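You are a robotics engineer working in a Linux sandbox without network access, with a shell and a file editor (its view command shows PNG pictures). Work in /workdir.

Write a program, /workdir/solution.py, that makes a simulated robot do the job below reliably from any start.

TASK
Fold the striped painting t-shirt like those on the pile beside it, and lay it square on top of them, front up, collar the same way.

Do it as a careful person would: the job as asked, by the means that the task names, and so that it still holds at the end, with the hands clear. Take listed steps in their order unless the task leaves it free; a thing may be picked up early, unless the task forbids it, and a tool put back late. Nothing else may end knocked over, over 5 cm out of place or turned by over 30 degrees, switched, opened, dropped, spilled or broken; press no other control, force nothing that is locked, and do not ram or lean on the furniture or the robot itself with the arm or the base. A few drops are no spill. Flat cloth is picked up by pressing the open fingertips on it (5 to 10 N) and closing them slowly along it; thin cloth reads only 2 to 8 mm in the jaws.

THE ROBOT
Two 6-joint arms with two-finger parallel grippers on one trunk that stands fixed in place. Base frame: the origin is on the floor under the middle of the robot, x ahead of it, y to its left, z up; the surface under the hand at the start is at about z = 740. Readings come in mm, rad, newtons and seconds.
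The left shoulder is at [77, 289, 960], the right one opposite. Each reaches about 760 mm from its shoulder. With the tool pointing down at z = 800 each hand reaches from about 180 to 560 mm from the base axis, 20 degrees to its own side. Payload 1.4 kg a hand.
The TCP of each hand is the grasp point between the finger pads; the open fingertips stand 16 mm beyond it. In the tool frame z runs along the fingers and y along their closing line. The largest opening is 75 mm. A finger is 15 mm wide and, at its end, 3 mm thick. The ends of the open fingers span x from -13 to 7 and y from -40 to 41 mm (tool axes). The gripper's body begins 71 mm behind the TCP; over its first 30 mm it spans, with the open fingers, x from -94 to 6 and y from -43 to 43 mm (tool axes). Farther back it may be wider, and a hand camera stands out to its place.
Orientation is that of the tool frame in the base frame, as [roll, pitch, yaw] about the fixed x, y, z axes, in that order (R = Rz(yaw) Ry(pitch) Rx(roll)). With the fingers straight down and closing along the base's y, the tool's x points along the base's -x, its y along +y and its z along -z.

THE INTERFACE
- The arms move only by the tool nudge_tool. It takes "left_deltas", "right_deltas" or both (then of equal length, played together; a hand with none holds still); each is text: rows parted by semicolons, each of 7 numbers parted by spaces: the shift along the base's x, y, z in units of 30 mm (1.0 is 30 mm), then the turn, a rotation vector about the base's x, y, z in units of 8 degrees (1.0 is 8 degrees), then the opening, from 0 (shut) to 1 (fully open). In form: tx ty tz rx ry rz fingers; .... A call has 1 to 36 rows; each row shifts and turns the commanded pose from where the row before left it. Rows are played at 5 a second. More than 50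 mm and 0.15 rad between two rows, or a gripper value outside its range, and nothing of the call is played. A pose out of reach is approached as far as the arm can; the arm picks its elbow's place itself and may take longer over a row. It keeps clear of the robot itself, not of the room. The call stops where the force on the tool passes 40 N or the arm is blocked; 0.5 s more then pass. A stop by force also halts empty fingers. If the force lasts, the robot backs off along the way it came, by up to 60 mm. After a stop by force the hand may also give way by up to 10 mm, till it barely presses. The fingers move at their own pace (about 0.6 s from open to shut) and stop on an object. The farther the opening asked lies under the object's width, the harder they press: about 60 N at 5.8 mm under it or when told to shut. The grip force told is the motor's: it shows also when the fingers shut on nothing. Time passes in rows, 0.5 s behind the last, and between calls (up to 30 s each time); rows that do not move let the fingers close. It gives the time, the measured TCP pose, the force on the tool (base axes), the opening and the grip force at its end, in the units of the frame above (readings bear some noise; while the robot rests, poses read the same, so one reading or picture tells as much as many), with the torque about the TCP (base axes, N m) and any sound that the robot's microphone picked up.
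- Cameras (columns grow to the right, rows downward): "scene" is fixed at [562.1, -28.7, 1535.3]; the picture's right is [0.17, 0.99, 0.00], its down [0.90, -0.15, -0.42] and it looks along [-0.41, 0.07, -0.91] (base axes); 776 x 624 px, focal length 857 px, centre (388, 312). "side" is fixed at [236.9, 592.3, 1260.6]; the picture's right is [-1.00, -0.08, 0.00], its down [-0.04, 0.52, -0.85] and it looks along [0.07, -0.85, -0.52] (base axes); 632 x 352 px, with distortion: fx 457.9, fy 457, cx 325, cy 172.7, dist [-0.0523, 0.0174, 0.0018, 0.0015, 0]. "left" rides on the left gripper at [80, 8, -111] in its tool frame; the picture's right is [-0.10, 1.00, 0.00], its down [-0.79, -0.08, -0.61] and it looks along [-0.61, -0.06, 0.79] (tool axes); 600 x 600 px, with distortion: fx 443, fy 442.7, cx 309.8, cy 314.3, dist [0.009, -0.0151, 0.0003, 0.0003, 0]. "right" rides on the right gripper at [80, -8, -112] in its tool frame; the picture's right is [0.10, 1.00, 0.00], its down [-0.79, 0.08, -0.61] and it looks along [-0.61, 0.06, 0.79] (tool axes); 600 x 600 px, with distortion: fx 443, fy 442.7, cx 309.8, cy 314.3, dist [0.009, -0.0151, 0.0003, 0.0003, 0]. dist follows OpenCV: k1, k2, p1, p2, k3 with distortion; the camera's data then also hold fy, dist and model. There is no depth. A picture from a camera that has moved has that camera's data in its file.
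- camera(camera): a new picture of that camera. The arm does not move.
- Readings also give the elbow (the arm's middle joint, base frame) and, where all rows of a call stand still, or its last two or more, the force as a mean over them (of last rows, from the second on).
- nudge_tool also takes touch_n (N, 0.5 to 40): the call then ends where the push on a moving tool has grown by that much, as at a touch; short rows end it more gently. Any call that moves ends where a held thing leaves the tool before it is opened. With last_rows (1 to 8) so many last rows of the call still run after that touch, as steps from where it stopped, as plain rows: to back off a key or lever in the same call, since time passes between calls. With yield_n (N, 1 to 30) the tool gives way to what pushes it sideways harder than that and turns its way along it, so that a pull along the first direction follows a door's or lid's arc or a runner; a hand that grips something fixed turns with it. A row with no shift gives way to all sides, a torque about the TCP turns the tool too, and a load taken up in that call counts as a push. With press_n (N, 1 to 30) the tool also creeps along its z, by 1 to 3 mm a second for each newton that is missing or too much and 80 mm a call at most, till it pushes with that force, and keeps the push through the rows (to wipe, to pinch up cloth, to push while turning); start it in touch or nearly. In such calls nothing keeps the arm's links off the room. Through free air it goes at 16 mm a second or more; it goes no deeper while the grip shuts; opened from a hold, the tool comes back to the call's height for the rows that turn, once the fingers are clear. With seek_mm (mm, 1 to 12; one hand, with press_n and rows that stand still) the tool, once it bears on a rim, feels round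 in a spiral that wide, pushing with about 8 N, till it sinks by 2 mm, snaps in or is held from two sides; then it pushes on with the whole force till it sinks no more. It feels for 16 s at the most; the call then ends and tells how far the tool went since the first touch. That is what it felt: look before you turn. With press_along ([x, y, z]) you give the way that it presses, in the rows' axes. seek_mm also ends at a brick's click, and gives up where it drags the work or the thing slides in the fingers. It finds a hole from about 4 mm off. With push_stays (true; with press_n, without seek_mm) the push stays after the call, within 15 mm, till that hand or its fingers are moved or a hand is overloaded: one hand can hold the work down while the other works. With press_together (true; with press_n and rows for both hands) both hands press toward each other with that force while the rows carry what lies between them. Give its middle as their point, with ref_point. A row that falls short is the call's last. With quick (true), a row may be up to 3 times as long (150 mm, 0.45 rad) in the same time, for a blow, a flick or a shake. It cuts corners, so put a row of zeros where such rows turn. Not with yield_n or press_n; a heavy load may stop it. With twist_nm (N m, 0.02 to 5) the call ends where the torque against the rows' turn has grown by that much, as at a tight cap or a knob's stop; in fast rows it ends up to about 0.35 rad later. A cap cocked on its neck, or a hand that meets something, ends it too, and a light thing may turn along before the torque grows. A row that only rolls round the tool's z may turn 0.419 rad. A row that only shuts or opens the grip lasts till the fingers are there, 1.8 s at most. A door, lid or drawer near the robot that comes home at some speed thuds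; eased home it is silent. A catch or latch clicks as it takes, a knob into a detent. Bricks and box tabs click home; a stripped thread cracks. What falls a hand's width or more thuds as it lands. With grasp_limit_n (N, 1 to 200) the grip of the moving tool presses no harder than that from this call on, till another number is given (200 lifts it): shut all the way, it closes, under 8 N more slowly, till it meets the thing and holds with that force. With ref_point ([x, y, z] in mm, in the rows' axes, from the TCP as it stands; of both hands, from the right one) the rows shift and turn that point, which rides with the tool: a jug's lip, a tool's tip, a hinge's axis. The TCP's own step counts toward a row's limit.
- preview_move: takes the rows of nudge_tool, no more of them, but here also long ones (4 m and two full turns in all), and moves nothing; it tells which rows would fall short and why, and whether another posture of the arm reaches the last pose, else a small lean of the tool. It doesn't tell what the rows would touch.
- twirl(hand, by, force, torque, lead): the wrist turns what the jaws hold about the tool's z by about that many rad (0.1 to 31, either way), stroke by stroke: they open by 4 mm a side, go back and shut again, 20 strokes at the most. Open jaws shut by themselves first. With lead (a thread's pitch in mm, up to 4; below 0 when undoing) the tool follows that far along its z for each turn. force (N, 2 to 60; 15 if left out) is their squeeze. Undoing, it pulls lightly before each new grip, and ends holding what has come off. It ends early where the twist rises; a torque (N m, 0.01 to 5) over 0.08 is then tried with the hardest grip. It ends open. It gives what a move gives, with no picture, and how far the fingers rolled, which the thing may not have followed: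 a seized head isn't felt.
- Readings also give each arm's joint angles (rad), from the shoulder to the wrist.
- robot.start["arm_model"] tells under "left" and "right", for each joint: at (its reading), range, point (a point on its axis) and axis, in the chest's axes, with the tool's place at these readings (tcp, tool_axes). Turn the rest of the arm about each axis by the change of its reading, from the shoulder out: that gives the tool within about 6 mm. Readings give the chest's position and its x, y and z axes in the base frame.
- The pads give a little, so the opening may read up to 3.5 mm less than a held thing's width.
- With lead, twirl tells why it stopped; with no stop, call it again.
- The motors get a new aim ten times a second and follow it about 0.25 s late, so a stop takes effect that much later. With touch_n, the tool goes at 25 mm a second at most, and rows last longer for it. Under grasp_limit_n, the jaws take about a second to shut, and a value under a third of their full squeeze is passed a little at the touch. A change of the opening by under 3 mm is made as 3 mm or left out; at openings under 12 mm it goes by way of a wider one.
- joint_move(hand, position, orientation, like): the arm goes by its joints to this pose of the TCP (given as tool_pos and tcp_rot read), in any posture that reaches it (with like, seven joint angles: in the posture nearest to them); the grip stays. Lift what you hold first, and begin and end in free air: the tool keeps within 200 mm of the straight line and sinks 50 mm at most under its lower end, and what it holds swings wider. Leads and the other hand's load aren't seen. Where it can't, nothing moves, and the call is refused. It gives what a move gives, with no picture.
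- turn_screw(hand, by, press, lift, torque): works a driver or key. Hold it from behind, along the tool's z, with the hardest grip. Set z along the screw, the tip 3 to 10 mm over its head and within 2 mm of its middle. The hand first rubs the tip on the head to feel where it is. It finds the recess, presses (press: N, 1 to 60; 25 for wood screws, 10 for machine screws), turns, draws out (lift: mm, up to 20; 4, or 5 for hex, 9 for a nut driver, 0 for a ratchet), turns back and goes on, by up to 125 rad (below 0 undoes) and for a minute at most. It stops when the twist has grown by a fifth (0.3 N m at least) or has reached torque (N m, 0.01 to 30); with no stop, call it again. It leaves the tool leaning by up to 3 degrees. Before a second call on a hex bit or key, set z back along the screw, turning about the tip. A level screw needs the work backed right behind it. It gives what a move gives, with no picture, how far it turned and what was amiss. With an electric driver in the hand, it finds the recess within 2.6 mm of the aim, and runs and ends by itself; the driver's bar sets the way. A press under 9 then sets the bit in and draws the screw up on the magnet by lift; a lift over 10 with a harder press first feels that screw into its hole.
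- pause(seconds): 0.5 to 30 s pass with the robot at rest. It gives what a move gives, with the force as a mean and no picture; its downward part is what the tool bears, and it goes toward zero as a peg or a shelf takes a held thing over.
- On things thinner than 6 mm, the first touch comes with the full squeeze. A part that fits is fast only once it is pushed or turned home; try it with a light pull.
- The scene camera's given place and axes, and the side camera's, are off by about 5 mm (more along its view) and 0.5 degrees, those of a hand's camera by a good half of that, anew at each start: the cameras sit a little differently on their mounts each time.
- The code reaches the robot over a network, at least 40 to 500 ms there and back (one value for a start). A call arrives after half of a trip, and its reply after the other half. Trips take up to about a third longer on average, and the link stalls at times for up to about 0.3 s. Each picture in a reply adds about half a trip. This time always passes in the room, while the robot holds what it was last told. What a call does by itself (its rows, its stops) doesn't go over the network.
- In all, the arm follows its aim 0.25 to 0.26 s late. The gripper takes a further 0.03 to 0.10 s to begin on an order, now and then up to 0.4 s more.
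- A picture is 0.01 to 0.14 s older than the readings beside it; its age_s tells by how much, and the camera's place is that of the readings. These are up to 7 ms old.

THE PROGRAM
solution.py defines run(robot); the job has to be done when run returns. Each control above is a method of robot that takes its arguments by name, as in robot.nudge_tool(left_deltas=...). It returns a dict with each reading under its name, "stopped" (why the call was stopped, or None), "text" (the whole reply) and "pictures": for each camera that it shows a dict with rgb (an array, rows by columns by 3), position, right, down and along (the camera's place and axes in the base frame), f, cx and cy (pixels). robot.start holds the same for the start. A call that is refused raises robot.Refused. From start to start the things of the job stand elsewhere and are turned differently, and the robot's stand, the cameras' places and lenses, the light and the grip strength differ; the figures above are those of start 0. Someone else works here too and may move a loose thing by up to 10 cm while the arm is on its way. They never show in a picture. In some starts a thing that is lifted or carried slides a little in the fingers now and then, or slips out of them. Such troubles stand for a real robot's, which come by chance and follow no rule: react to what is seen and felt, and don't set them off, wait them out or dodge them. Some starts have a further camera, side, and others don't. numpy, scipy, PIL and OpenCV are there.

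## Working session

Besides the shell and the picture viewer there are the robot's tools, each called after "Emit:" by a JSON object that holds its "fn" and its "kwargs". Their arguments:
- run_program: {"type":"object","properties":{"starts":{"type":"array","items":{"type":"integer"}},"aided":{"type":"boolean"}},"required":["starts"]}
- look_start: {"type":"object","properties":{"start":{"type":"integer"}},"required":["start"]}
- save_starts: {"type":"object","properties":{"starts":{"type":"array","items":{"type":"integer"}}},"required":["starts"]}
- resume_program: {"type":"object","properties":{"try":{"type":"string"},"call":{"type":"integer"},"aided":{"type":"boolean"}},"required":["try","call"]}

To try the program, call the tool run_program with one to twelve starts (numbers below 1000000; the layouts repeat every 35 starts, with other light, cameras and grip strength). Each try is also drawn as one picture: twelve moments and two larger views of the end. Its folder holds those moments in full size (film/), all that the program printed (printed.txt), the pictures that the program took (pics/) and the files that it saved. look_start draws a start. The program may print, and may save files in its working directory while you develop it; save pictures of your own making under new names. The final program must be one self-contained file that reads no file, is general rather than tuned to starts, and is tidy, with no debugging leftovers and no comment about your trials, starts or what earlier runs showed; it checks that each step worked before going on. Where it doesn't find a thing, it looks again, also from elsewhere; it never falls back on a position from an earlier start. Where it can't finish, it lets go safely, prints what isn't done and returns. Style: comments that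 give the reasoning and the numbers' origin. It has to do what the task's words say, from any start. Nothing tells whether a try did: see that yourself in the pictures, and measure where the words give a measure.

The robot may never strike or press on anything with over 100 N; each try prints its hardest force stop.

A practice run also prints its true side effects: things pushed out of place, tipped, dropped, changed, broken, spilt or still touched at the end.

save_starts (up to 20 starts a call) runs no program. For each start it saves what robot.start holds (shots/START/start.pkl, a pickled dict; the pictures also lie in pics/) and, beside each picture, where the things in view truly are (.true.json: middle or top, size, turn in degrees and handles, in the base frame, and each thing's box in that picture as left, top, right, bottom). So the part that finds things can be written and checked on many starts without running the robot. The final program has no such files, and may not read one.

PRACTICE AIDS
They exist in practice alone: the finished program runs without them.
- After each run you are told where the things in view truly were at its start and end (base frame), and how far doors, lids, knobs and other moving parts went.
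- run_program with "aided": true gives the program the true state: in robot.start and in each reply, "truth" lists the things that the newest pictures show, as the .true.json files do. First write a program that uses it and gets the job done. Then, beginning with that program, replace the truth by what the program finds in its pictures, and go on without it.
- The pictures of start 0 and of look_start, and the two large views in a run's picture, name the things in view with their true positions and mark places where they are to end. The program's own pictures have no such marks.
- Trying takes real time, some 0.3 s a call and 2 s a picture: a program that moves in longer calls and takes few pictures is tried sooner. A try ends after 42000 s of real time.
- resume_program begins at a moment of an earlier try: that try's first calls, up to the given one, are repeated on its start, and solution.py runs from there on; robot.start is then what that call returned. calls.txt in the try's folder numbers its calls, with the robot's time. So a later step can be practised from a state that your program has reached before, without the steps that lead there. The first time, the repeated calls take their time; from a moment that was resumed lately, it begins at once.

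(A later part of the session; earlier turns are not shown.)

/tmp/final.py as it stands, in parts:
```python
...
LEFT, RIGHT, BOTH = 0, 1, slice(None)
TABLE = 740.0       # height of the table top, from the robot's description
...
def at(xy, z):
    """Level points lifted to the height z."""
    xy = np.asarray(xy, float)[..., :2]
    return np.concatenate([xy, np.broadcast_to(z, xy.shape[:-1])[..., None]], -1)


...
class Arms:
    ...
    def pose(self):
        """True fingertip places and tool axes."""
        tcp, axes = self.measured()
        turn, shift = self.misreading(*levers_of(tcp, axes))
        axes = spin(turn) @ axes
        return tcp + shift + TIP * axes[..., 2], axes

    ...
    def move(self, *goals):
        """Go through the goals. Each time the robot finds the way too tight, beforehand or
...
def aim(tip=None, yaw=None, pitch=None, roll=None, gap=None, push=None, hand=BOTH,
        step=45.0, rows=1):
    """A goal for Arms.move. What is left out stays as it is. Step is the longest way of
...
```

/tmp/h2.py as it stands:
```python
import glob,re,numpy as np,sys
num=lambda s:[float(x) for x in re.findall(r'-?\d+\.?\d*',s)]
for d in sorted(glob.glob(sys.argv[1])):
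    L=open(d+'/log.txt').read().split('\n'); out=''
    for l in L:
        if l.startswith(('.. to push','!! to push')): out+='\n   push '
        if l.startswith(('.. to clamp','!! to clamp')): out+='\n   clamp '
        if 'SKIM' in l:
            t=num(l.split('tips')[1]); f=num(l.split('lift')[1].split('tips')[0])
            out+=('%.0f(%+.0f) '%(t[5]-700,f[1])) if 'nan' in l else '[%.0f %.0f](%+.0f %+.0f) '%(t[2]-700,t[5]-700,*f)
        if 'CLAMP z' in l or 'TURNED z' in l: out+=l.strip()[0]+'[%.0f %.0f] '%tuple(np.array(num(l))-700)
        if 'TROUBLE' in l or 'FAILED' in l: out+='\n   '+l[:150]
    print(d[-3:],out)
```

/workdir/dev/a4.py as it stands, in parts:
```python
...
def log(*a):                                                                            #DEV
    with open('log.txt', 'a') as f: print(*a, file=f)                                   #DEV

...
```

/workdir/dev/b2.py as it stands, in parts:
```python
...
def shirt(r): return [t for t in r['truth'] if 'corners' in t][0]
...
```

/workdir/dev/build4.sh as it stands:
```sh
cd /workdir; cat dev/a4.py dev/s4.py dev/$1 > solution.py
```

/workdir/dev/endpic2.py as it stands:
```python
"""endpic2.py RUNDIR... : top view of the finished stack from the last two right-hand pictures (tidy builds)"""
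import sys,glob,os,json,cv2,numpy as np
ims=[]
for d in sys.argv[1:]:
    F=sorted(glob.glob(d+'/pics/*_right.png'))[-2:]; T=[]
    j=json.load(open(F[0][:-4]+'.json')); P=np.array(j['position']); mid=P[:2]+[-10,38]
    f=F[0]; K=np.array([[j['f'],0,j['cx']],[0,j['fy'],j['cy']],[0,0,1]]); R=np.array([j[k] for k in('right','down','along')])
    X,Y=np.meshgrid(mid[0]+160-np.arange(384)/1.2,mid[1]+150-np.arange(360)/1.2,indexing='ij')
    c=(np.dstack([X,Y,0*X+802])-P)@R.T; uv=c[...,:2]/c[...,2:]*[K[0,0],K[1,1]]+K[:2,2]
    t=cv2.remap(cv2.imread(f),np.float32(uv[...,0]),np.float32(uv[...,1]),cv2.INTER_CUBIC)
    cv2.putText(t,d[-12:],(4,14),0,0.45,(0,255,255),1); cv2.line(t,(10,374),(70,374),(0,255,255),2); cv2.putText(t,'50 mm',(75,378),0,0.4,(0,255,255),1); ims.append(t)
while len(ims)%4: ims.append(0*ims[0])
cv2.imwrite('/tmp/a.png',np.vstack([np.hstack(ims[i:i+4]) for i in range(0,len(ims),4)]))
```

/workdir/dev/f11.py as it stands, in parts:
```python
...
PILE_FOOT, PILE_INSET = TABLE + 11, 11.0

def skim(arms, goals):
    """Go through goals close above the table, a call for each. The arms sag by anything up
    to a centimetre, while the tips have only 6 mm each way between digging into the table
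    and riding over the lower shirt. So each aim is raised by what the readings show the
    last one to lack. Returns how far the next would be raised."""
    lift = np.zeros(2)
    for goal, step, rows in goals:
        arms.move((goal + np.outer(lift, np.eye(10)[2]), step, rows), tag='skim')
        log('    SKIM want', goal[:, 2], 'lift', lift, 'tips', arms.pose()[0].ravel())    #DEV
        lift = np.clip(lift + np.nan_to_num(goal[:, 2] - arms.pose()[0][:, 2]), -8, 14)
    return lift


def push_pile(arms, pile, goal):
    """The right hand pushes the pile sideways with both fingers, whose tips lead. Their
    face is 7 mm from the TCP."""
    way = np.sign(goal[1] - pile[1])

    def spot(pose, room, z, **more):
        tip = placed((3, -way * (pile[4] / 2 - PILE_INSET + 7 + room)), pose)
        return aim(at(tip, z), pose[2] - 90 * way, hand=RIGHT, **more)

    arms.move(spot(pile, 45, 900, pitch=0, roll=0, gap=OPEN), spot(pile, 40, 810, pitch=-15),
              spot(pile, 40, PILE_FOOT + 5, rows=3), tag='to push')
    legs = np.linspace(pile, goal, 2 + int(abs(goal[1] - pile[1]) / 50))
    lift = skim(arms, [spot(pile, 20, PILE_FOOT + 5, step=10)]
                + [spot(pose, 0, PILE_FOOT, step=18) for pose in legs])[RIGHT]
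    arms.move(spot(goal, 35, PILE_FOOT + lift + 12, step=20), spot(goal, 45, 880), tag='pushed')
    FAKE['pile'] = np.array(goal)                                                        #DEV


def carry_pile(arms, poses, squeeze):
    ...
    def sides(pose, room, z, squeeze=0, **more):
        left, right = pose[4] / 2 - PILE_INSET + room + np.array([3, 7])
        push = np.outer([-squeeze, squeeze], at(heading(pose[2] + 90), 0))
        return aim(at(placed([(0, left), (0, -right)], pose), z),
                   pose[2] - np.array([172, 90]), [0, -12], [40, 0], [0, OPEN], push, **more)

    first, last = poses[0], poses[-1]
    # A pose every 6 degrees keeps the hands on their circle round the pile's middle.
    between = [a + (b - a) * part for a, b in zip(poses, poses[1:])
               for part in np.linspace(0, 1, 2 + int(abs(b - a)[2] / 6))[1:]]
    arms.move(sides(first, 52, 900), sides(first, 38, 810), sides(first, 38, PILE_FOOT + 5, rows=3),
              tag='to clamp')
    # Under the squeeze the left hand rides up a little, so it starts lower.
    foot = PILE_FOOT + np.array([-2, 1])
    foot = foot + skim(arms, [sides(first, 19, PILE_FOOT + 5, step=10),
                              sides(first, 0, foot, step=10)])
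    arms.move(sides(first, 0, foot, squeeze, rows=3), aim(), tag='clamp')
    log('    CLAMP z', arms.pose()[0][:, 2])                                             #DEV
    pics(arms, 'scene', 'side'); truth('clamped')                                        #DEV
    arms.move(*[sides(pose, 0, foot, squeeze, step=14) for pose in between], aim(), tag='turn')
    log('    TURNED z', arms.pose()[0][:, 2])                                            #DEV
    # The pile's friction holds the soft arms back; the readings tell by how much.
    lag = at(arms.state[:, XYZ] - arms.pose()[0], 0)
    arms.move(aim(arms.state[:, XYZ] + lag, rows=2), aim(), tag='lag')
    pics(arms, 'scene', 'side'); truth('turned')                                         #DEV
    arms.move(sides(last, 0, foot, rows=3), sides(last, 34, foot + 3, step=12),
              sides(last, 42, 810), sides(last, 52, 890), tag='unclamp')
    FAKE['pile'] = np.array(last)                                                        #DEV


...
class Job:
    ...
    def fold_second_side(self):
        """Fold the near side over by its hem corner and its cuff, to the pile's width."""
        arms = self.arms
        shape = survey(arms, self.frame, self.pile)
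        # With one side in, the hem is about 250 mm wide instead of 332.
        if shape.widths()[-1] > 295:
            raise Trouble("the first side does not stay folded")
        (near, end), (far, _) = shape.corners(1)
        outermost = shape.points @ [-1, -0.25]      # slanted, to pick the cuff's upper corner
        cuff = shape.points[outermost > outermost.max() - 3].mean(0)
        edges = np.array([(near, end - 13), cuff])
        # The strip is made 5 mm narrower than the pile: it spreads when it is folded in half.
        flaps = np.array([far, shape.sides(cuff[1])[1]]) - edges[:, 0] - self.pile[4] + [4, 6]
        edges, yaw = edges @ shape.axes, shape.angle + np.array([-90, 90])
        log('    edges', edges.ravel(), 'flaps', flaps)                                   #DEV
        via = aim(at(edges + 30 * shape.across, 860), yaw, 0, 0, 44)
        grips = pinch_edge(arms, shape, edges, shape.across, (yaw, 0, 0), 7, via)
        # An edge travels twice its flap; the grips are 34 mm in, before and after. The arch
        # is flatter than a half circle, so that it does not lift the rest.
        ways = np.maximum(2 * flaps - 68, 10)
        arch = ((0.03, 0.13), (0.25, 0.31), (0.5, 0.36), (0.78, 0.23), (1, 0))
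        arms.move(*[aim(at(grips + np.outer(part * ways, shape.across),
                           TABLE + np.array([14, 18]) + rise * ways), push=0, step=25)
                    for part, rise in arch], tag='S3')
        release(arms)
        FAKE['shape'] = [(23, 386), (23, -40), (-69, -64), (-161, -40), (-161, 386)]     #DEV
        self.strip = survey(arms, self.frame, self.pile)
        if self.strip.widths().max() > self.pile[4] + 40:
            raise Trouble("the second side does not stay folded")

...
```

View /tmp/b.png

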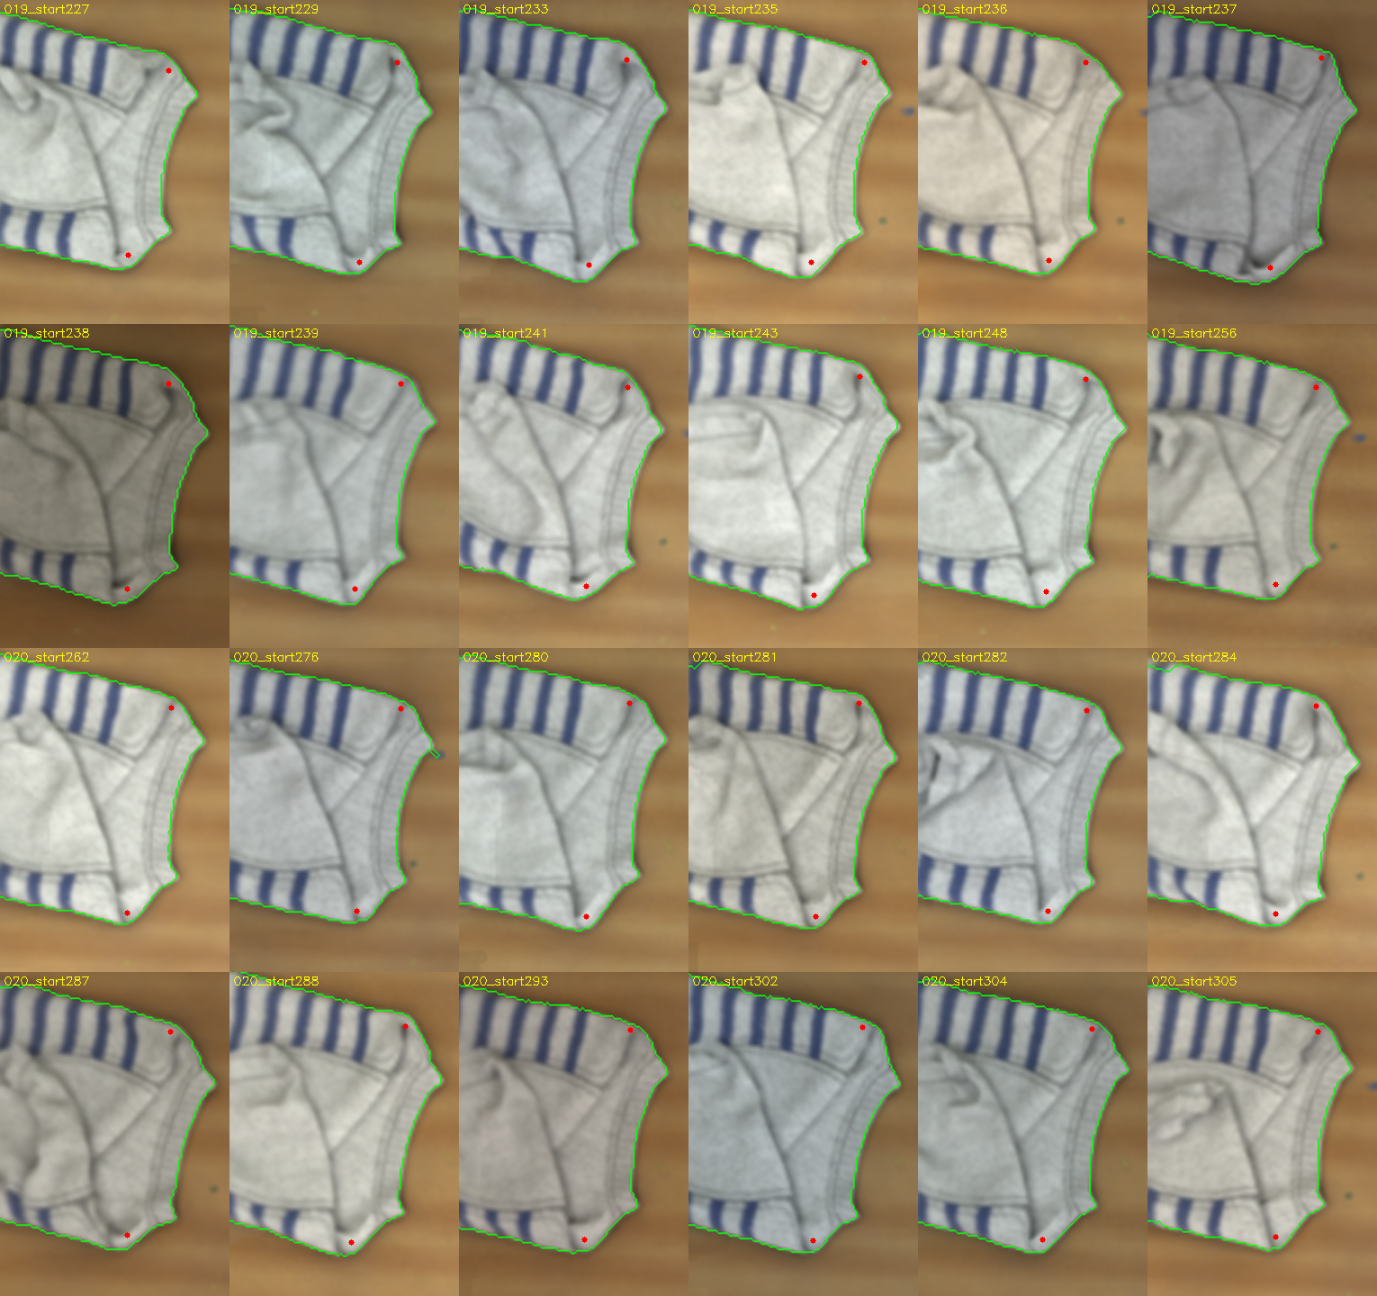

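```bash
cd /workdir; cp dev/f11.py dev/f12.py; python3 - <<'E'
p='/workdir/dev/f12.py'; s=open(p).read()
def rep(a,b):
    global s
    assert s.count(a)==1,(s.count(a),a); s=s.replace(a,b)
a=s.index('def skim('); b=s.index('def push_pile(')
s=s[:a]+'''def skim(arms, legs):
    """Go close above the table, in legs of one or more goals. The arms sag by anything up to
    a centimetre, while the tips have only 6 mm each way between digging into the table and
    riding over the lower shirt. So each leg is raised by what the readings show the last
    one to lack. Returns how far a further one would be raised."""
    lift = np.zeros((2, 10))
    for goals in legs:
        arms.move(*[(goal + lift, step, rows) for goal, step, rows in goals], tag='skim')
        log('    SKIM want', goals[-1][0][:, 2], 'lift', lift[:, 2], 'tips', arms.pose()[0].ravel())    #DEV
        lack = np.nan_to_num(goals[-1][0][:, 2] - arms.pose()[0][:, 2])
        lift[:, 2] = np.clip(lift[:, 2] + lack, -8, 14)
    return lift[:, 2]


'''+s[b:]
rep('''    legs = np.linspace(pile, goal, 2 + int(abs(goal[1] - pile[1]) / 50))
    lift = skim(arms, [spot(pile, 20, PILE_FOOT + 5, step=10)]
                + [spot(pose, 0, PILE_FOOT, step=18) for pose in legs])[RIGHT]
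''','''    poses = np.linspace(pile, goal, 2 + int(abs(goal[1] - pile[1]) / 50))
    lift = skim(arms, [[spot(pile, 20, PILE_FOOT + 5, step=10)]]
                + [[spot(pose, 0, PILE_FOOT, step=18)] for pose in poses])[RIGHT]
''')
a=s.index("    # Under the squeeze the left hand rides up a little"); b=s.index("    # The pile's friction holds the soft arms back")
s=s[:a]+'''    # Under the squeeze the left hand is apt to ride up and the right one to sag.
    foot = PILE_FOOT + np.array([-2, 1])
    closing = [[sides(first, 19, PILE_FOOT + 5, step=10)], [sides(first, 0, foot, step=10)],
               [sides(first, 0, foot, squeeze, rows=3)]]
    sliding = [[sides(pose, 0, foot, squeeze, step=14) for pose in leg]
               for leg in np.array_split(between, 1 + len(between) // 6)]
    foot = foot + skim(arms, closing + sliding)
'''+s[b:]
rep('''        arch = ((0.03, 0.13), (0.25, 0.31), (0.5, 0.36), (0.78, 0.23), (1, 0))
        arms.move(*[aim(at(grips + np.outer(part * ways, shape.across),
                           TABLE + np.array([14, 18]) + rise * ways), push=0, step=25)
                    for part, rise in arch], tag='S3')
''','''        arch = ((0.03, 0.13), (0.25, 0.31), (0.5, 0.36), (0.78, 0.23), (1, 0))
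        # A sleeve that lies turned toward the hem would pull a pleat into the shoulder. So
        # the cuff is brought to 108 mm from the collar's tips, as it is on the flat shirt.
        travel = np.c_[ways, [0, np.clip(shape.ends[0] + 108 - cuff[1], -45, 0)]] @ shape.axes
        arms.move(*[aim(at(grips + part * travel, TABLE + np.array([14, 18]) + rise * ways),
                        push=0, step=25) for part, rise in arch], tag='S3')
''')
open(p,'w').write(s)
E
sed -n '/^def carry_pile/,/^# ---/p' dev/f12.py; bash dev/build4.sh f12.py; python3 dev/dry3.py 1,3 '!!|FAILED|TROUBLE|SKIM want \[7' 2>/dev/null | cut -c1-150 | head -40
```

```text
def carry_pile(arms, poses, squeeze):
    """Both hands clamp the pile by its sides and slide it through the poses. The left wrist
    cannot turn the upright side of its fingers to the pile. Their other sides slope by 30
    degrees, so that hand leans further than that, for its tips to lead."""
    def sides(pose, room, z, squeeze=0, **more):
        left, right = pose[4] / 2 - PILE_INSET + room + np.array([3, 7])
        push = np.outer([-squeeze, squeeze], at(heading(pose[2] + 90), 0))
        return aim(at(placed([(0, left), (0, -right)], pose), z),
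                   pose[2] - np.array([172, 90]), [0, -12], [40, 0], [0, OPEN], push, **more)

    first, last = poses[0], poses[-1]
    # A pose every 6 degrees keeps the hands on their circle round the pile's middle.
    between = [a + (b - a) * part for a, b in zip(poses, poses[1:])
               for part in np.linspace(0, 1, 2 + int(abs(b - a)[2] / 6))[1:]]
    arms.move(sides(first, 52, 900), sides(first, 38, 810), sides(first, 38, PILE_FOOT + 5, rows=3),
              tag='to clamp')
    # Under the squeeze the left hand is apt to ride up and the right one to sag.
    foot = PILE_FOOT + np.array([-2, 1])
    closing = [[sides(first, 19, PILE_FOOT + 5, step=10)], [sides(first, 0, foot, step=10)],
               [sides(first, 0, foot, squeeze, rows=3)]]
    sliding = [[sides(pose, 0, foot, squeeze, step=14) for pose in leg]
               for leg in np.array_split(between, 1 + len(between) // 6)]
    foot = foot + skim(arms, closing + sliding)
    # The pile's friction holds the soft arms back; the readings tell by how much.
    lag = at(arms.state[:, XYZ] - arms.pose()[0], 0)
    arms.move(aim(arms.state[:, XYZ] + lag, rows=2), aim(), tag='lag')
    pics(arms, 'scene', 'side'); truth('turned')                                         #DEV
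    arms.move(sides(last, 0, foot, rows=3), sides(last, 34, foot + 3, step=12),
              sides(last, 42, 810), sides(last, 52, 890), tag='unclamp')
    FAKE['pile'] = np.array(last)                                                        #DEV


# --------------------------------------------------------------------------------------
1 time 217 cpu 8.4
    SKIM want [756. 756.] lift [0. 0.] tips [ 328.2 -100.5  756.   331.9 -313.5  756. ]
    SKIM want [749. 752.] lift [-0. -0.] tips [ 328.5 -119.5  749.   331.6 -294.5  752. ]
    SKIM want [749. 752.] lift [-0. -0.] tips [ 329.  -139.6  766.1  326.1 -283.3  753.2]
    SKIM want [749. 752.] lift [-8.  -1.2] tips [ 328.3 -154.8  759.6  395.7 -274.7  749.9]
    SKIM want [749. 752.] lift [-8.   0.9] tips [ 337.4 -179.   753.6  458.2 -251.3  750.6]
    SKIM want [749. 752.] lift [-8.   2.3] tips [ 358.9 -164.   750.1  494.7 -198.1  749.2]
    SKIM want [756. 756.] lift [0. 0.] tips [ 325.5 -158.6  756.   533.1 -206.5  756. ]
    SKIM want [749. 752.] lift [-0. -0.] tips [ 344.  -162.9  749.   514.6 -202.2  752. ]
    SKIM want [749. 752.] lift [-0. -0.] tips [ 361.9 -164.   759.6  490.6 -197.3  745.8]
    SKIM want [749. 752.] lift [-8.   6.2] tips [ 334.6 -150.2  759.4  432.6 -238.6  756.1]
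    SKIM want [749. 752.] lift [-8.   2.1] tips [ 325.  -144.5  763.7  375.4 -264.9  753.7]
    SKIM want [749. 752.] lift [-8.   0.4] tips [ 319.4 -144.1  761.8  314.8 -281.3  753.9]
3 time 241 cpu 9.3
    SKIM want [756. 756.] lift [0. 0.] tips [ 378.2 -100.5  756.   381.9 -313.5  756. ]
    SKIM want [749. 752.] lift [-0. -0.] tips [ 378.5 -119.5  749.   381.6 -294.5  752. ]
    SKIM want [749. 752.] lift [-0. -0.] tips [ 378.  -139.5  765.6  377.  -282.2  753.1]
    SKIM want [749. 752.] lift [-8.  -1.2] tips [ 359.4 -154.8  760.3  427.1 -273.9  749.7]
    SKIM want [749. 752.] lift [-8.   1.1] tips [ 349.1 -179.1  754.   470.2 -251.1  750.8]
    SKIM want [749. 752.] lift [-8.   2.3] tips [ 358.9 -164.   750.1  494.6 -198.1  749.2]
    SKIM want [756. 756.] lift [0. 0.] tips [ 325.5 -158.6  756.   533.1 -206.5  756.1]
    SKIM want [749. 752.] lift [-0.  -0.1] tips [ 344.1 -162.9  749.   514.6 -202.2  752. ]
    SKIM want [749. 752.] lift [-0. -0.] tips [ 361.9 -164.   759.6  490.7 -197.3  745.9]
    SKIM want [749. 752.] lift [-8.   6.1] tips [ 354.2 -150.3  760.1  452.1 -237.9  755.4]
    SKIM want [749. 752.] lift [-8.   2.6] tips [ 360.1 -144.3  764.4  410.7 -263.8  753.9]
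    SKIM want [749. 752.] lift [-8.   0.7] tips [ 368.4 -143.7  761.2  365.9 -280.1  754.1]
```

```bash
cd /workdir; cp /tmp/h2.py /tmp/h3.py /tmp/h4.py dev/
```

```text
(no output)
```

Emit:
{"fn": "run_program", "kwargs": {"starts": [233,319,316,284,287,229,238,241,280,302,323,237], "aided": true}}

```text
start 233: the program ran to its end; ended at 246 s after 145 calls; force stops 0; side effects: none; picture: runs/023_start233/film.png
truly, at the start (base frame, mm): striped t-shirt middle [402.0, 40.0, 742.0], its own corners (two of the hem, then the upper outer ends) [[165.0, 199.0, 742.0], [176.0, -133.0, 742.0], [525.0, -208.0, 743.0], [509.0, 296.0, 743.0]], the middle of its top edge [605.0, 47.0, 742.0], 100% lying open; folded striped t-shirt middle [330.0, -425.0, 771.0], turned -89.0 degrees; folded striped t-shirt middle [340.0, -421.0, 750.0], turned -91.0 degrees
truly, at the end (base frame, mm): striped t-shirt middle [330.0, -420.0, 794.0], its own corners (two of the hem, then the upper outer ends) [[420.0, -402.0, 792.0], [408.0, -447.0, 787.0], [359.0, -366.0, 811.0], [384.0, -367.0, 790.0]], the middle of its top edge [440.0, -407.0, 780.0], 28% lying open; folded striped t-shirt middle [326.0, -426.0, 771.0], turned -90.0 degrees; folded striped t-shirt middle [339.0, -430.0, 750.0], turned -92.0 degrees

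start 319: the program ran to its end; ended at 240 s after 161 calls; force stops 0; side effects: none; picture: runs/023_start319/film.png
truly, at the start (base frame, mm): striped t-shirt middle [473.0, 106.0, 742.0], its own corners (two of the hem, then the upper outer ends) [[222.0, 242.0, 742.0], [265.0, -89.0, 742.0], [619.0, -130.0, 743.0], [555.0, 371.0, 743.0]], the middle of its top edge [674.0, 132.0, 742.0], 100% lying open; folded striped t-shirt middle [330.0, -375.0, 771.0], turned -89.0 degrees; folded striped t-shirt middle [340.0, -371.0, 750.0], turned -91.0 degrees
truly, at the end (base frame, mm): striped t-shirt middle [314.0, -374.0, 794.0], its own corners (two of the hem, then the upper outer ends) [[417.0, -357.0, 793.0], [413.0, -394.0, 788.0], [352.0, -332.0, 799.0], [315.0, -371.0, 791.0]], the middle of its top edge [422.0, -374.0, 799.0], 28% lying open; folded striped t-shirt middle [322.0, -376.0, 771.0], turned -90.0 degrees; folded striped t-shirt middle [337.0, -377.0, 750.0], turned -90.0 degrees

start 316: the program ran to its end; ended at 223 s after 147 calls; force stops 0; side effects: none; picture: runs/023_start316/film.png
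truly, at the start (base frame, mm): striped t-shirt middle [411.0, -8.0, 742.0], its own corners (two of the hem, then the upper outer ends) [[177.0, 155.0, 742.0], [183.0, -178.0, 742.0], [530.0, -258.0, 743.0], [522.0, 246.0, 743.0]], the middle of its top edge [614.0, -4.0, 742.0], 100% lying open; folded striped t-shirt middle [330.0, -425.0, 771.0], turned -89.0 degrees; folded striped t-shirt middle [340.0, -421.0, 750.0], turned -91.0 degrees
truly, at the end (base frame, mm): striped t-shirt middle [328.0, -424.0, 794.0], its own corners (two of the hem, then the upper outer ends) [[418.0, -401.0, 792.0], [411.0, -448.0, 788.0], [369.0, -375.0, 796.0], [373.0, -413.0, 788.0]], the middle of its top edge [442.0, -423.0, 783.0], 28% lying open; folded striped t-shirt middle [332.0, -422.0, 771.0], turned -91.0 degrees; folded striped t-shirt middle [346.0, -427.0, 750.0], turned -91.0 degrees

start 284: the program ran to its end; ended at 238 s after 161 calls; force stops 0; side effects: none; picture: runs/023_start284/film.png
truly, at the start (base frame, mm): striped t-shirt middle [473.0, 106.0, 742.0], its own corners (two of the hem, then the upper outer ends) [[222.0, 242.0, 742.0], [265.0, -89.0, 742.0], [619.0, -130.0, 743.0], [555.0, 371.0, 743.0]], the middle of its top edge [674.0, 132.0, 742.0], 100% lying open; folded striped t-shirt middle [330.0, -375.0, 771.0], turned -89.0 degrees; folded striped t-shirt middle [340.0, -371.0, 750.0], turned -91.0 degrees
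truly, at the end (base frame, mm): striped t-shirt middle [325.0, -370.0, 794.0], its own corners (two of the hem, then the upper outer ends) [[422.0, -343.0, 793.0], [413.0, -389.0, 788.0], [383.0, -350.0, 796.0], [362.0, -350.0, 790.0]], the middle of its top edge [415.0, -366.0, 788.0], 29% lying open; folded striped t-shirt middle [325.0, -373.0, 771.0], turned -89.0 degrees; folded striped t-shirt middle [342.0, -370.0, 750.0], turned -89.0 degrees

start 287: the program ran to its end; ended at 342 s after 205 calls; force stops 0; side effects: none; picture: runs/023_start287/film.png
truly, at the start (base frame, mm): striped t-shirt middle [446.0, 98.0, 742.0], its own corners (two of the hem, then the upper outer ends) [[186.0, 215.0, 742.0], [252.0, -111.0, 742.0], [609.0, -126.0, 743.0], [508.0, 368.0, 743.0]], the middle of its top edge [645.0, 139.0, 742.0], 100% lying open; folded striped t-shirt middle [330.0, -375.0, 771.0], turned -89.0 degrees; folded striped t-shirt middle [340.0, -371.0, 750.0], turned -91.0 degrees
truly, at the end (base frame, mm): striped t-shirt middle [334.0, -371.0, 792.0], its own corners (two of the hem, then the upper outer ends) [[427.0, -335.0, 794.0], [432.0, -383.0, 792.0], [393.0, -342.0, 803.0], [281.0, -283.0, 748.0]], the middle of its top edge [441.0, -364.0, 798.0], 29% lying open; folded striped t-shirt middle [328.0, -379.0, 771.0], turned -88.0 degrees; folded striped t-shirt middle [345.0, -376.0, 750.0], turned -87.0 degrees
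Not done: the shirt is not folded square on the pile (it stands out over the pile's edge by 30 mm).

start 229: the program ran to its end; ended at 227 s after 147 calls; force stops 0; side effects: none; picture: runs/023_start229/film.png
truly, at the start (base frame, mm): striped t-shirt middle [485.0, -28.0, 742.0], its own corners (two of the hem, then the upper outer ends) [[293.0, 182.0, 742.0], [224.0, -143.0, 742.0], [545.0, -299.0, 743.0], [649.0, 195.0, 743.0]], the middle of its top edge [684.0, -70.0, 742.0], 100% lying open; folded striped t-shirt middle [380.0, -475.0, 771.0], turned -89.0 degrees; folded striped t-shirt middle [390.0, -471.0, 750.0], turned -91.0 degrees
truly, at the end (base frame, mm): striped t-shirt middle [397.0, -482.0, 794.0], its own corners (two of the hem, then the upper outer ends) [[482.0, -457.0, 792.0], [486.0, -497.0, 789.0], [413.0, -429.0, 813.0], [423.0, -477.0, 788.0]], the middle of its top edge [510.0, -488.0, 782.0], 27% lying open; folded striped t-shirt middle [396.0, -470.0, 771.0], turned -90.0 degrees; folded striped t-shirt middle [413.0, -467.0, 750.0], turned -88.0 degrees

start 238: the program ran to its end; ended at 274 s after 182 calls; force stops 0; side effects: none; picture: runs/023_start238/film.png
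truly, at the start (base frame, mm): striped t-shirt middle [422.0, 12.0, 742.0], its own corners (two of the hem, then the upper outer ends) [[188.0, 175.0, 742.0], [193.0, -158.0, 742.0], [541.0, -238.0, 743.0], [533.0, 266.0, 743.0]], the middle of its top edge [625.0, 16.0, 742.0], 100% lying open
truly, at the end (base frame, mm): striped t-shirt middle [387.0, -474.0, 794.0], its own corners (two of the hem, then the upper outer ends) [[463.0, -451.0, 791.0], [453.0, -484.0, 788.0], [423.0, -419.0, 807.0], [454.0, -431.0, 791.0]], the middle of its top edge [503.0, -474.0, 776.0], 29% lying open; folded striped t-shirt middle [384.0, -471.0, 771.0], turned -86.0 degrees; folded striped t-shirt middle [379.0, -470.0, 750.0], turned -89.0 degrees

start 241: the program ran to its end; ended at 241 s after 160 calls; force stops 0; side effects: none; picture: runs/023_start241/film.png
truly, at the start (base frame, mm): striped t-shirt middle [416.0, 103.0, 742.0], its own corners (two of the hem, then the upper outer ends) [[184.0, 269.0, 742.0], [185.0, -64.0, 742.0], [532.0, -149.0, 743.0], [530.0, 356.0, 743.0]], the middle of its top edge [619.0, 104.0, 742.0], 100% lying open; folded striped t-shirt middle [330.0, -375.0, 771.0], turned -89.0 degrees; folded striped t-shirt middle [340.0, -371.0, 750.0], turned -91.0 degrees
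truly, at the end (base frame, mm): striped t-shirt middle [322.0, -368.0, 796.0], its own corners (two of the hem, then the upper outer ends) [[401.0, -342.0, 794.0], [401.0, -376.0, 791.0], [355.0, -317.0, 814.0], [366.0, -320.0, 791.0]], the middle of its top edge [428.0, -381.0, 785.0], 27% lying open; folded striped t-shirt middle [323.0, -373.0, 771.0], turned -90.0 degrees; folded striped t-shirt middle [337.0, -377.0, 750.0], turned -91.0 degrees

start 280: the program ran to its end; ended at 251 s after 159 calls; force stops 0; side effects: none; picture: runs/023_start280/film.png
truly, at the start (base frame, mm): striped t-shirt middle [445.0, 49.0, 742.0], its own corners (two of the hem, then the upper outer ends) [[195.0, 185.0, 742.0], [236.0, -145.0, 742.0], [590.0, -187.0, 743.0], [528.0, 314.0, 743.0]], the middle of its top edge [646.0, 74.0, 742.0], 100% lying open; folded striped t-shirt middle [330.0, -425.0, 771.0], turned -89.0 degrees; folded striped t-shirt middle [340.0, -421.0, 750.0], turned -91.0 degrees
truly, at the end (base frame, mm): striped t-shirt middle [323.0, -430.0, 794.0], its own corners (two of the hem, then the upper outer ends) [[418.0, -391.0, 792.0], [409.0, -442.0, 789.0], [367.0, -388.0, 797.0], [378.0, -419.0, 786.0]], the middle of its top edge [415.0, -443.0, 789.0], 28% lying open; folded striped t-shirt middle [329.0, -426.0, 771.0], turned -90.0 degrees; folded striped t-shirt middle [341.0, -429.0, 750.0], turned -91.0 degrees

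start 302: the program ran to its end; ended at 271 s after 139 calls; force stops 0; side effects: none; picture: runs/023_start302/film.png
truly, at the start (base frame, mm): striped t-shirt middle [418.0, 42.0, 742.0], its own corners (two of the hem, then the upper outer ends) [[203.0, 229.0, 742.0], [172.0, -102.0, 742.0], [509.0, -220.0, 743.0], [556.0, 282.0, 743.0]], the middle of its top edge [620.0, 23.0, 742.0], 100% lying open; folded striped t-shirt middle [330.0, -425.0, 771.0], turned -89.0 degrees; folded striped t-shirt middle [340.0, -421.0, 750.0], turned -91.0 degrees
truly, at the end (base frame, mm): striped t-shirt middle [309.0, -410.0, 794.0], its own corners (two of the hem, then the upper outer ends) [[402.0, -367.0, 792.0], [390.0, -408.0, 790.0], [373.0, -380.0, 797.0], [347.0, -418.0, 789.0]], the middle of its top edge [408.0, -422.0, 788.0], 28% lying open; folded striped t-shirt middle [301.0, -424.0, 771.0], turned -90.0 degrees; folded striped t-shirt middle [314.0, -425.0, 750.0], turned -92.0 degrees

start 323: the program ran to its end; ended at 325 s after 201 calls; force stops 0; side effects: none; picture: runs/023_start323/film.png
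truly, at the start (base frame, mm): striped t-shirt middle [457.0, 64.0, 742.0], its own corners (two of the hem, then the upper outer ends) [[220.0, 223.0, 742.0], [232.0, -110.0, 742.0], [581.0, -184.0, 743.0], [563.0, 321.0, 743.0]], the middle of its top edge [660.0, 72.0, 742.0], 100% lying open; folded striped t-shirt middle [330.0, -425.0, 771.0], turned -89.0 degrees; folded striped t-shirt middle [340.0, -421.0, 750.0], turned -91.0 degrees
truly, at the end (base frame, mm): striped t-shirt middle [338.0, -438.0, 793.0], its own corners (two of the hem, then the upper outer ends) [[424.0, -411.0, 796.0], [422.0, -471.0, 789.0], [370.0, -381.0, 799.0], [394.0, -442.0, 791.0]], the middle of its top edge [453.0, -431.0, 783.0], 30% lying open; folded striped t-shirt middle [337.0, -427.0, 771.0], turned -91.0 degrees; folded striped t-shirt middle [353.0, -431.0, 750.0], turned -90.0 degrees

start 237: the program ran to its end; ended at 289 s after 204 calls; force stops 0; side effects: none; picture: runs/023_start237/film.png
truly, at the start (base frame, mm): striped t-shirt middle [462.0, 12.0, 742.0], its own corners (two of the hem, then the upper outer ends) [[230.0, 177.0, 742.0], [231.0, -156.0, 742.0], [578.0, -240.0, 743.0], [576.0, 265.0, 743.0]], the middle of its top edge [665.0, 13.0, 742.0], 100% lying open; folded striped t-shirt middle [330.0, -425.0, 771.0], turned -89.0 degrees; folded striped t-shirt middle [340.0, -421.0, 750.0], turned -91.0 degrees
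truly, at the end (base frame, mm): striped t-shirt middle [318.0, -428.0, 794.0], its own corners (two of the hem, then the upper outer ends) [[418.0, -410.0, 791.0], [411.0, -453.0, 789.0], [317.0, -405.0, 803.0], [338.0, -419.0, 788.0]], the middle of its top edge [429.0, -423.0, 788.0], 29% lying open; folded striped t-shirt middle [324.0, -423.0, 771.0], turned -93.0 degrees; folded striped t-shirt middle [339.0, -429.0, 750.0], turned -93.0 degrees
```

```bash
cd /workdir; python3 dev/endpic2.py runs/023_start*; python3 dev/h4.py 'runs/023_*' | cut -c1-75,120-260; cp /tmp/b.png /tmp/c.png; python3 dev/h3.py 'runs/023_*' | cut -c1-200; python3 dev/h2.py 'runs/023_*' | grep -v push; grep -c 'OFF' runs/023_*/log.txt
```

```text
023 229 flaps [67.1, 140.8] cuff from collar 110 grip [3.0, 4.1] lagR [4.4,3.1, 319.6, 250.8, 253.2, 246.5] after [179.4, 177.2, 178.8, 182.4, 173.1] ang -14 -13
023 233 flaps [64.3, 148.1] cuff from collar 138 grip [3.5, 5.1] lagR [5.1,2.0, 327.9, 238.2, 249.3, 238.2] after [177.9, 171.4, 164.9, 175.3, 170.1] ang -14 -12
023 237 flaps [67.4, 151.4] cuff from collar 117 grip [3.2, 2.9] lagR [3.7,3.4, 327.3, 230.4, 250.5, 246.0] after [181.2, 174.3, 169.4, 177.8, 173.1] ang -13 -12
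023 238 flaps [62.3, 139.9] cuff from collar 145 grip [3.1, 3.1] lagR [4.0,8.6, 322.1, 233.8, 247.9, 242.5] after [189.4, 176.6, 172.6, 177.9, 175.9] ang -14 -12
023 241 flaps [70.2, 146.8] cuff from collar 104 grip [3.2, 3.2] lagR [2.1,1.9, 314.9, 238.2, 252.7, 244.9] after [175.4, 172.9, 172.2, 178.9, 164.4] ang -14 -13
023 280 flaps [58.3, 145.0] cuff from collar 110 grip [2.9, 2.6] lagR [6.2,7.6, 317.4, 232.5, 242.7, 238.6] after [181.6, 178.5, 182.6, 184.4, 182.2] ang -13 -12
023 284 flaps [63.4, 146.3] cuff from collar 123 grip [4.2, 2.9] lagR [4.0,4.6, 330.5, 237.2, 249.9, 240.6] after [186.8, 180.3, 175.1, 185.9, 179.4] ang -14 -13
023 287 flaps [69.2, 143.3] cuff from collar 136 grip [2.9, 2.7] lagR [5.3,42.5, 327.5, 239.2, 250.9, 248.0] after [181.1, 179.4, 172.7, 178.5, 175.9] ang -14 -12
023 302 flaps [52.0, 144.0] cuff from collar 126 grip [2.8, 2.7] lagR [4.8,2.1, 323.2, 233.3, 239.9, 232.7] after [189.4, 177.9, 165.8, 176.6, 172.4] ang -13 -12
023 316 flaps [59.1, 151.2] cuff from collar 128 grip [3.0, 2.8] lagR [6.4,4.5, 332.1, 248.2, 247.8, 235.4] after [177.8, 173.9, 171.4, 176.1, 169.4] ang -12 -11
023 319 flaps [69.6, 153.2] cuff from collar 116 grip [2.9, 2.9] lagR [3.3,55.1, 327.2, 237.6, 250.6, 244.9] after [177.9, 173.9, 174.5, 174.9, 168.2] ang -13 -12
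023 323 flaps [63.3, 145.2] cuff from collar 117 grip [3.6, 2.8] lagR [3.7,8.3, 323.7, 239.7, 247.8, 240.5] after [180.9, 179.9, 176.9, 183.5, 177.8] ang -14 -13
023 229 moved [13.0, 7.0] grip [[3.3, 2.6]] lag [4.5, 4.0, -5.8, 9.1] len/span/aside/skew [394.0, 140.0, 2.0, -2.8] hem 5.0 -11.0 end0 66 corners [369.  20. 548.  12.]
023 233 moved [11.0, 7.0] grip [[5.1, 4.6]] lag [5.4, 4.5, -5.8, 9.3] len/span/aside/skew [388.0, 142.0, -9.0, -4.5] hem 9.0 6.0 end0 67 corners [365.  24. 544.  21.]
023 237 moved [10.0, 7.0] grip [[2.2, 1.8]] lag [6.3, 7.0, -7.0, 13.2] len/span/aside/skew [403.0, 144.0, -1.0, -4.3] hem 1.0 -7.0 end0 49 corners [364.  21. 545.  20.]
023 238 moved [16.0, 7.0] grip [[3.6, 3.1]] lag [-0.0, 3.9, -6.1, 5.2] len/span/aside/skew [385.0, 149.0, -8.0, -3.3] hem 3.0 5.0 end0 69 corners [356.  32. 546.  21.]
023 241 moved [9.0, 7.0] grip [[2.6, 3.5]] lag [5.5, 3.2, -5.3, 8.7] len/span/aside/skew [401.0, 139.0, 2.0, -5.2] hem 1.0 4.0 end0 61 corners [370.  17. 544.  14.]
023 280 moved [12.0, 6.0] grip [[2.7, 2.9]] lag [1.6, 6.7, -3.1, 8.7] len/span/aside/skew [400.0, 145.0, 3.0, -4.4] hem 5.0 15.0 end0 64 corners [364.  21. 546.  12.]
023 284 moved [12.0, 8.0] grip [[5.7, 2.9]] lag [4.2, 3.9, -6.5, 8.3] len/span/aside/skew [391.0, 149.0, -2.0, -4.8] hem -4.0 14.0 end0 67 corners [361.  24. 548.  18.]
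023 287 moved [12.0, 7.0] grip [[2.3, 3.4]] lag [8.7, 5.4, -2.9, 11.4] len/span/aside/skew [387.0, 145.0, -3.0, -2.7] hem 4.0 -5.0 end0 68 corners [358.  26. 540.  19.]
023 302 moved [15.0, 7.0] grip [[4.9, 2.7]] lag [2.5, 3.6, -4.1, 10.1] len/span/aside/skew [396.0, 150.0, -5.0, 1.0] hem -1.0 15.0 end0 60 corners [351.  30. 540.  16.]
023 316 moved [10.0, 11.0] grip [[3.5, 3.0]] lag [3.1, 5.0, -5.2, 8.5] len/span/aside/skew [394.0, 139.0, -5.0, -8.6] hem 9.0 9.0 end0 51 corners [379.  20. 556.  21.]
023 319 moved [6.0, 9.0] grip [[3.7, 4.5]] lag [6.0, 5.1, -7.0, 9.2] len/span/aside/skew [395.0, 144.0, -3.0, -10.5] hem -3.0 -10.0 end0 61 corners [367.  18. 546.  22.]
023 323 moved [12.0, 5.0] grip [[3.1, 4.5]] lag [1.7, 5.8, -4.9, 8.0] len/span/aside/skew [398.0, 145.0, -0.0, -3.9] hem 3.0 1.0 end0 61 corners [365.  24. 546.  14.]
229 
   clamp [58 54](+0 +0) [46 53](-2 +2) [47 53](+1 +0) [47 55](+3 -1) [51 53](+5 -3) [52 44](+3 -4) 
   clamp 
   clamp 
   clamp [57 60](+0 +0) [49 53](-1 -4) [49 51](-0 -5) [47 45](-1 -5) [45 48](+1 +3) [45 55](+5 +6) 
233 
   clamp [58 54](+0 +0) [49 52](-2 +2) [49 53](-2 +2) [46 54](-2 +1) [48 52](+1 -0) [49 50](+1 -1) 
   clamp [58 58](+0 +0) [49 54](-2 -2) [50 53](-2 -3) [47 43](-3 -4) [45 52](-0 +6) [47 53](+4 +6) 
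237 
   clamp [58 54](+0 +0) [49 52](-2 +2) [49 53](-2 +2) [46 52](-2 +1) [47 52](+1 +0) [48 54](+2 +0) 
   clamp 
   clamp 
   clamp [56 58](+0 +0) [50 52](+0 -2) [48 49](-1 -1) [48 48](-0 +2) 
   clamp [56 58](+0 +0) [49 55](-0 -2) [49 49](+0 -5) [48 46](+0 -2) 
   clamp [55 60](+0 +0) [50 55](+1 -4) [50 44](+0 -7) [47 45](-1 +0) [47 53](+1 +7) [46 56](+4 +7) 
238 
   clamp [60 54](+0 +0) [46 51](-4 +2) [48 51](-1 +3) [56 60](-0 +4) [48 61](-7 -4) [48 60](-7 -8) 
   clamp [57 55](+0 +0) [50 57](-1 +1) [51 51](-2 -4) [47 44](-4 -3) 
   clamp [58 54](+0 +0) [48 56](-2 +2) [48 55](-2 -2) [47 46](-1 -4) 
   clamp [60 56](+0 +0) [48 55](-4 +0) [48 53](-2 -3) [45 43](-1 -4) [46 49](+2 +4) [54 54](+6 +8) 
241 
   clamp [60 53](+0 +0) [46 51](-4 +3) [47 52](-2 +3) [51 55](+1 +3) [50 53](-2 -0) [46 44](-3 -1) 
   clamp [59 57](+0 +0) [50 52](-3 -1) [49 48](-4 -1) [46 44](-3 +3) [45 56](-0 +11) [47 54](+3 +7) 
280 
   clamp [59 54](+0 +0) [47 53](-3 +2) [50 53](-2 +2) [50 53](-3 +0) [49 48](-3 -0) [48 54](-3 +4) 
   clamp [57 58](+0 +0) [50 55](-1 -2) [50 52](-2 -4) [46 43](-3 -4) [47 50](-0 +4) [51 55](+1 +6) 
284 
   clamp [58 55](+0 +0) [49 52](-2 +1) [50 54](-2 +2) [48 52](-3 -1) [49 53](-3 -1) [50 45](-3 -2) 
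   clamp [58 61](+0 +0) [49 56](-2 -5) [51 49](-2 -8) [49 43](-4 -5) [47 54](-4 +4) [46 54](-2 +2) 
287 
   clamp [58 52](+0 +0) [48 54](-2 +4) [47 53](-1 +2) [48 51](+1 +1) [52 54](+2 +2) [47 46](-1 -0) 
   clamp [58 52](+0 +0) [50 55](-2 +4) [49 51](-3 +1) [47 50](-3 +2) 
   clamp [57 54](+0 +0) [50 54](-1 +2) [48 53](-2 -0) [47 50](-2 -1) 
   TROUBLE check_stack Trouble("it stands out over the pile's edge by 30 mm")
   FAILED it stands out over the pile's edge by 30 mm
   clamp [56 56](+0 +0) [50 52](-0 +0) [51 52](-2 -0) [48 41](-4 +0) [45 54](-3 +11) [45 55](+1 +10) 
302 
   clamp [56 52](+0 +0) [50 53](+0 +4) [56 54](-1 +3) [56 53](-8 +1) [58 53](-8 +0) [58 44](-8 -1) 
   clamp [59 56](+0 +0) [46 49](-3 -0) [47 51](+0 +2) [49 49](+2 +4) [51 52](+2 +7) [44 56](+0 +7) 
316 
   clamp [58 53](+0 +0) [47 54](-2 +3) [48 54](+0 +1) [46 52](+2 -1) [51 53](+4 -0) [51 44](+2 -1) 
   clamp [58 57](+0 +0) [49 58](-2 -1) [49 51](-1 -7) [48 44](-1 -6) [46 47](-0 +2) [45 53](+2 +7) 
319 
   clamp [58 55](+0 +0) [48 52](-2 +1) [47 52](-1 +1) [48 54](+0 +0) [51 52](+2 -2) [47 45](-0 -2) 
   clamp [57 54](+0 +0) [50 57](-1 +2) [50 54](-2 -3) [48 42](-3 -5) [47 51](-1 +5) [46 53](+1 +6) 
323 
   clamp [58 56](+0 +0) [49 52](-2 -0) [50 53](-1 +0) [49 54](-2 -0) [48 53](-2 -2) [49 46](-1 -3) 
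   clamp [58 58](+0 +0) [49 54](-2 -2) [49 47](-2 -4) [49 48](-2 +1) 
   clamp [56 58](+0 +0) [50 53](-0 -2) [50 47](-1 -2) [51 50](-2 +2) 
   clamp [60 58](+0 +0) [49 60](-4 -2) [49 54](-4 -8) [47 44](-4 -8) [46 50](-2 +0) [52 55](+1 +3) 
runs/023_start229/log.txt:3
runs/023_start233/log.txt:3
runs/023_start237/log.txt:5
runs/023_start238/log.txt:5
runs/023_start241/log.txt:3
runs/023_start280/log.txt:3
runs/023_start284/log.txt:3
runs/023_start287/log.txt:5
runs/023_start302/log.txt:3
runs/023_start316/log.txt:3
runs/023_start319/log.txt:3
runs/023_start323/log.txt:5
```

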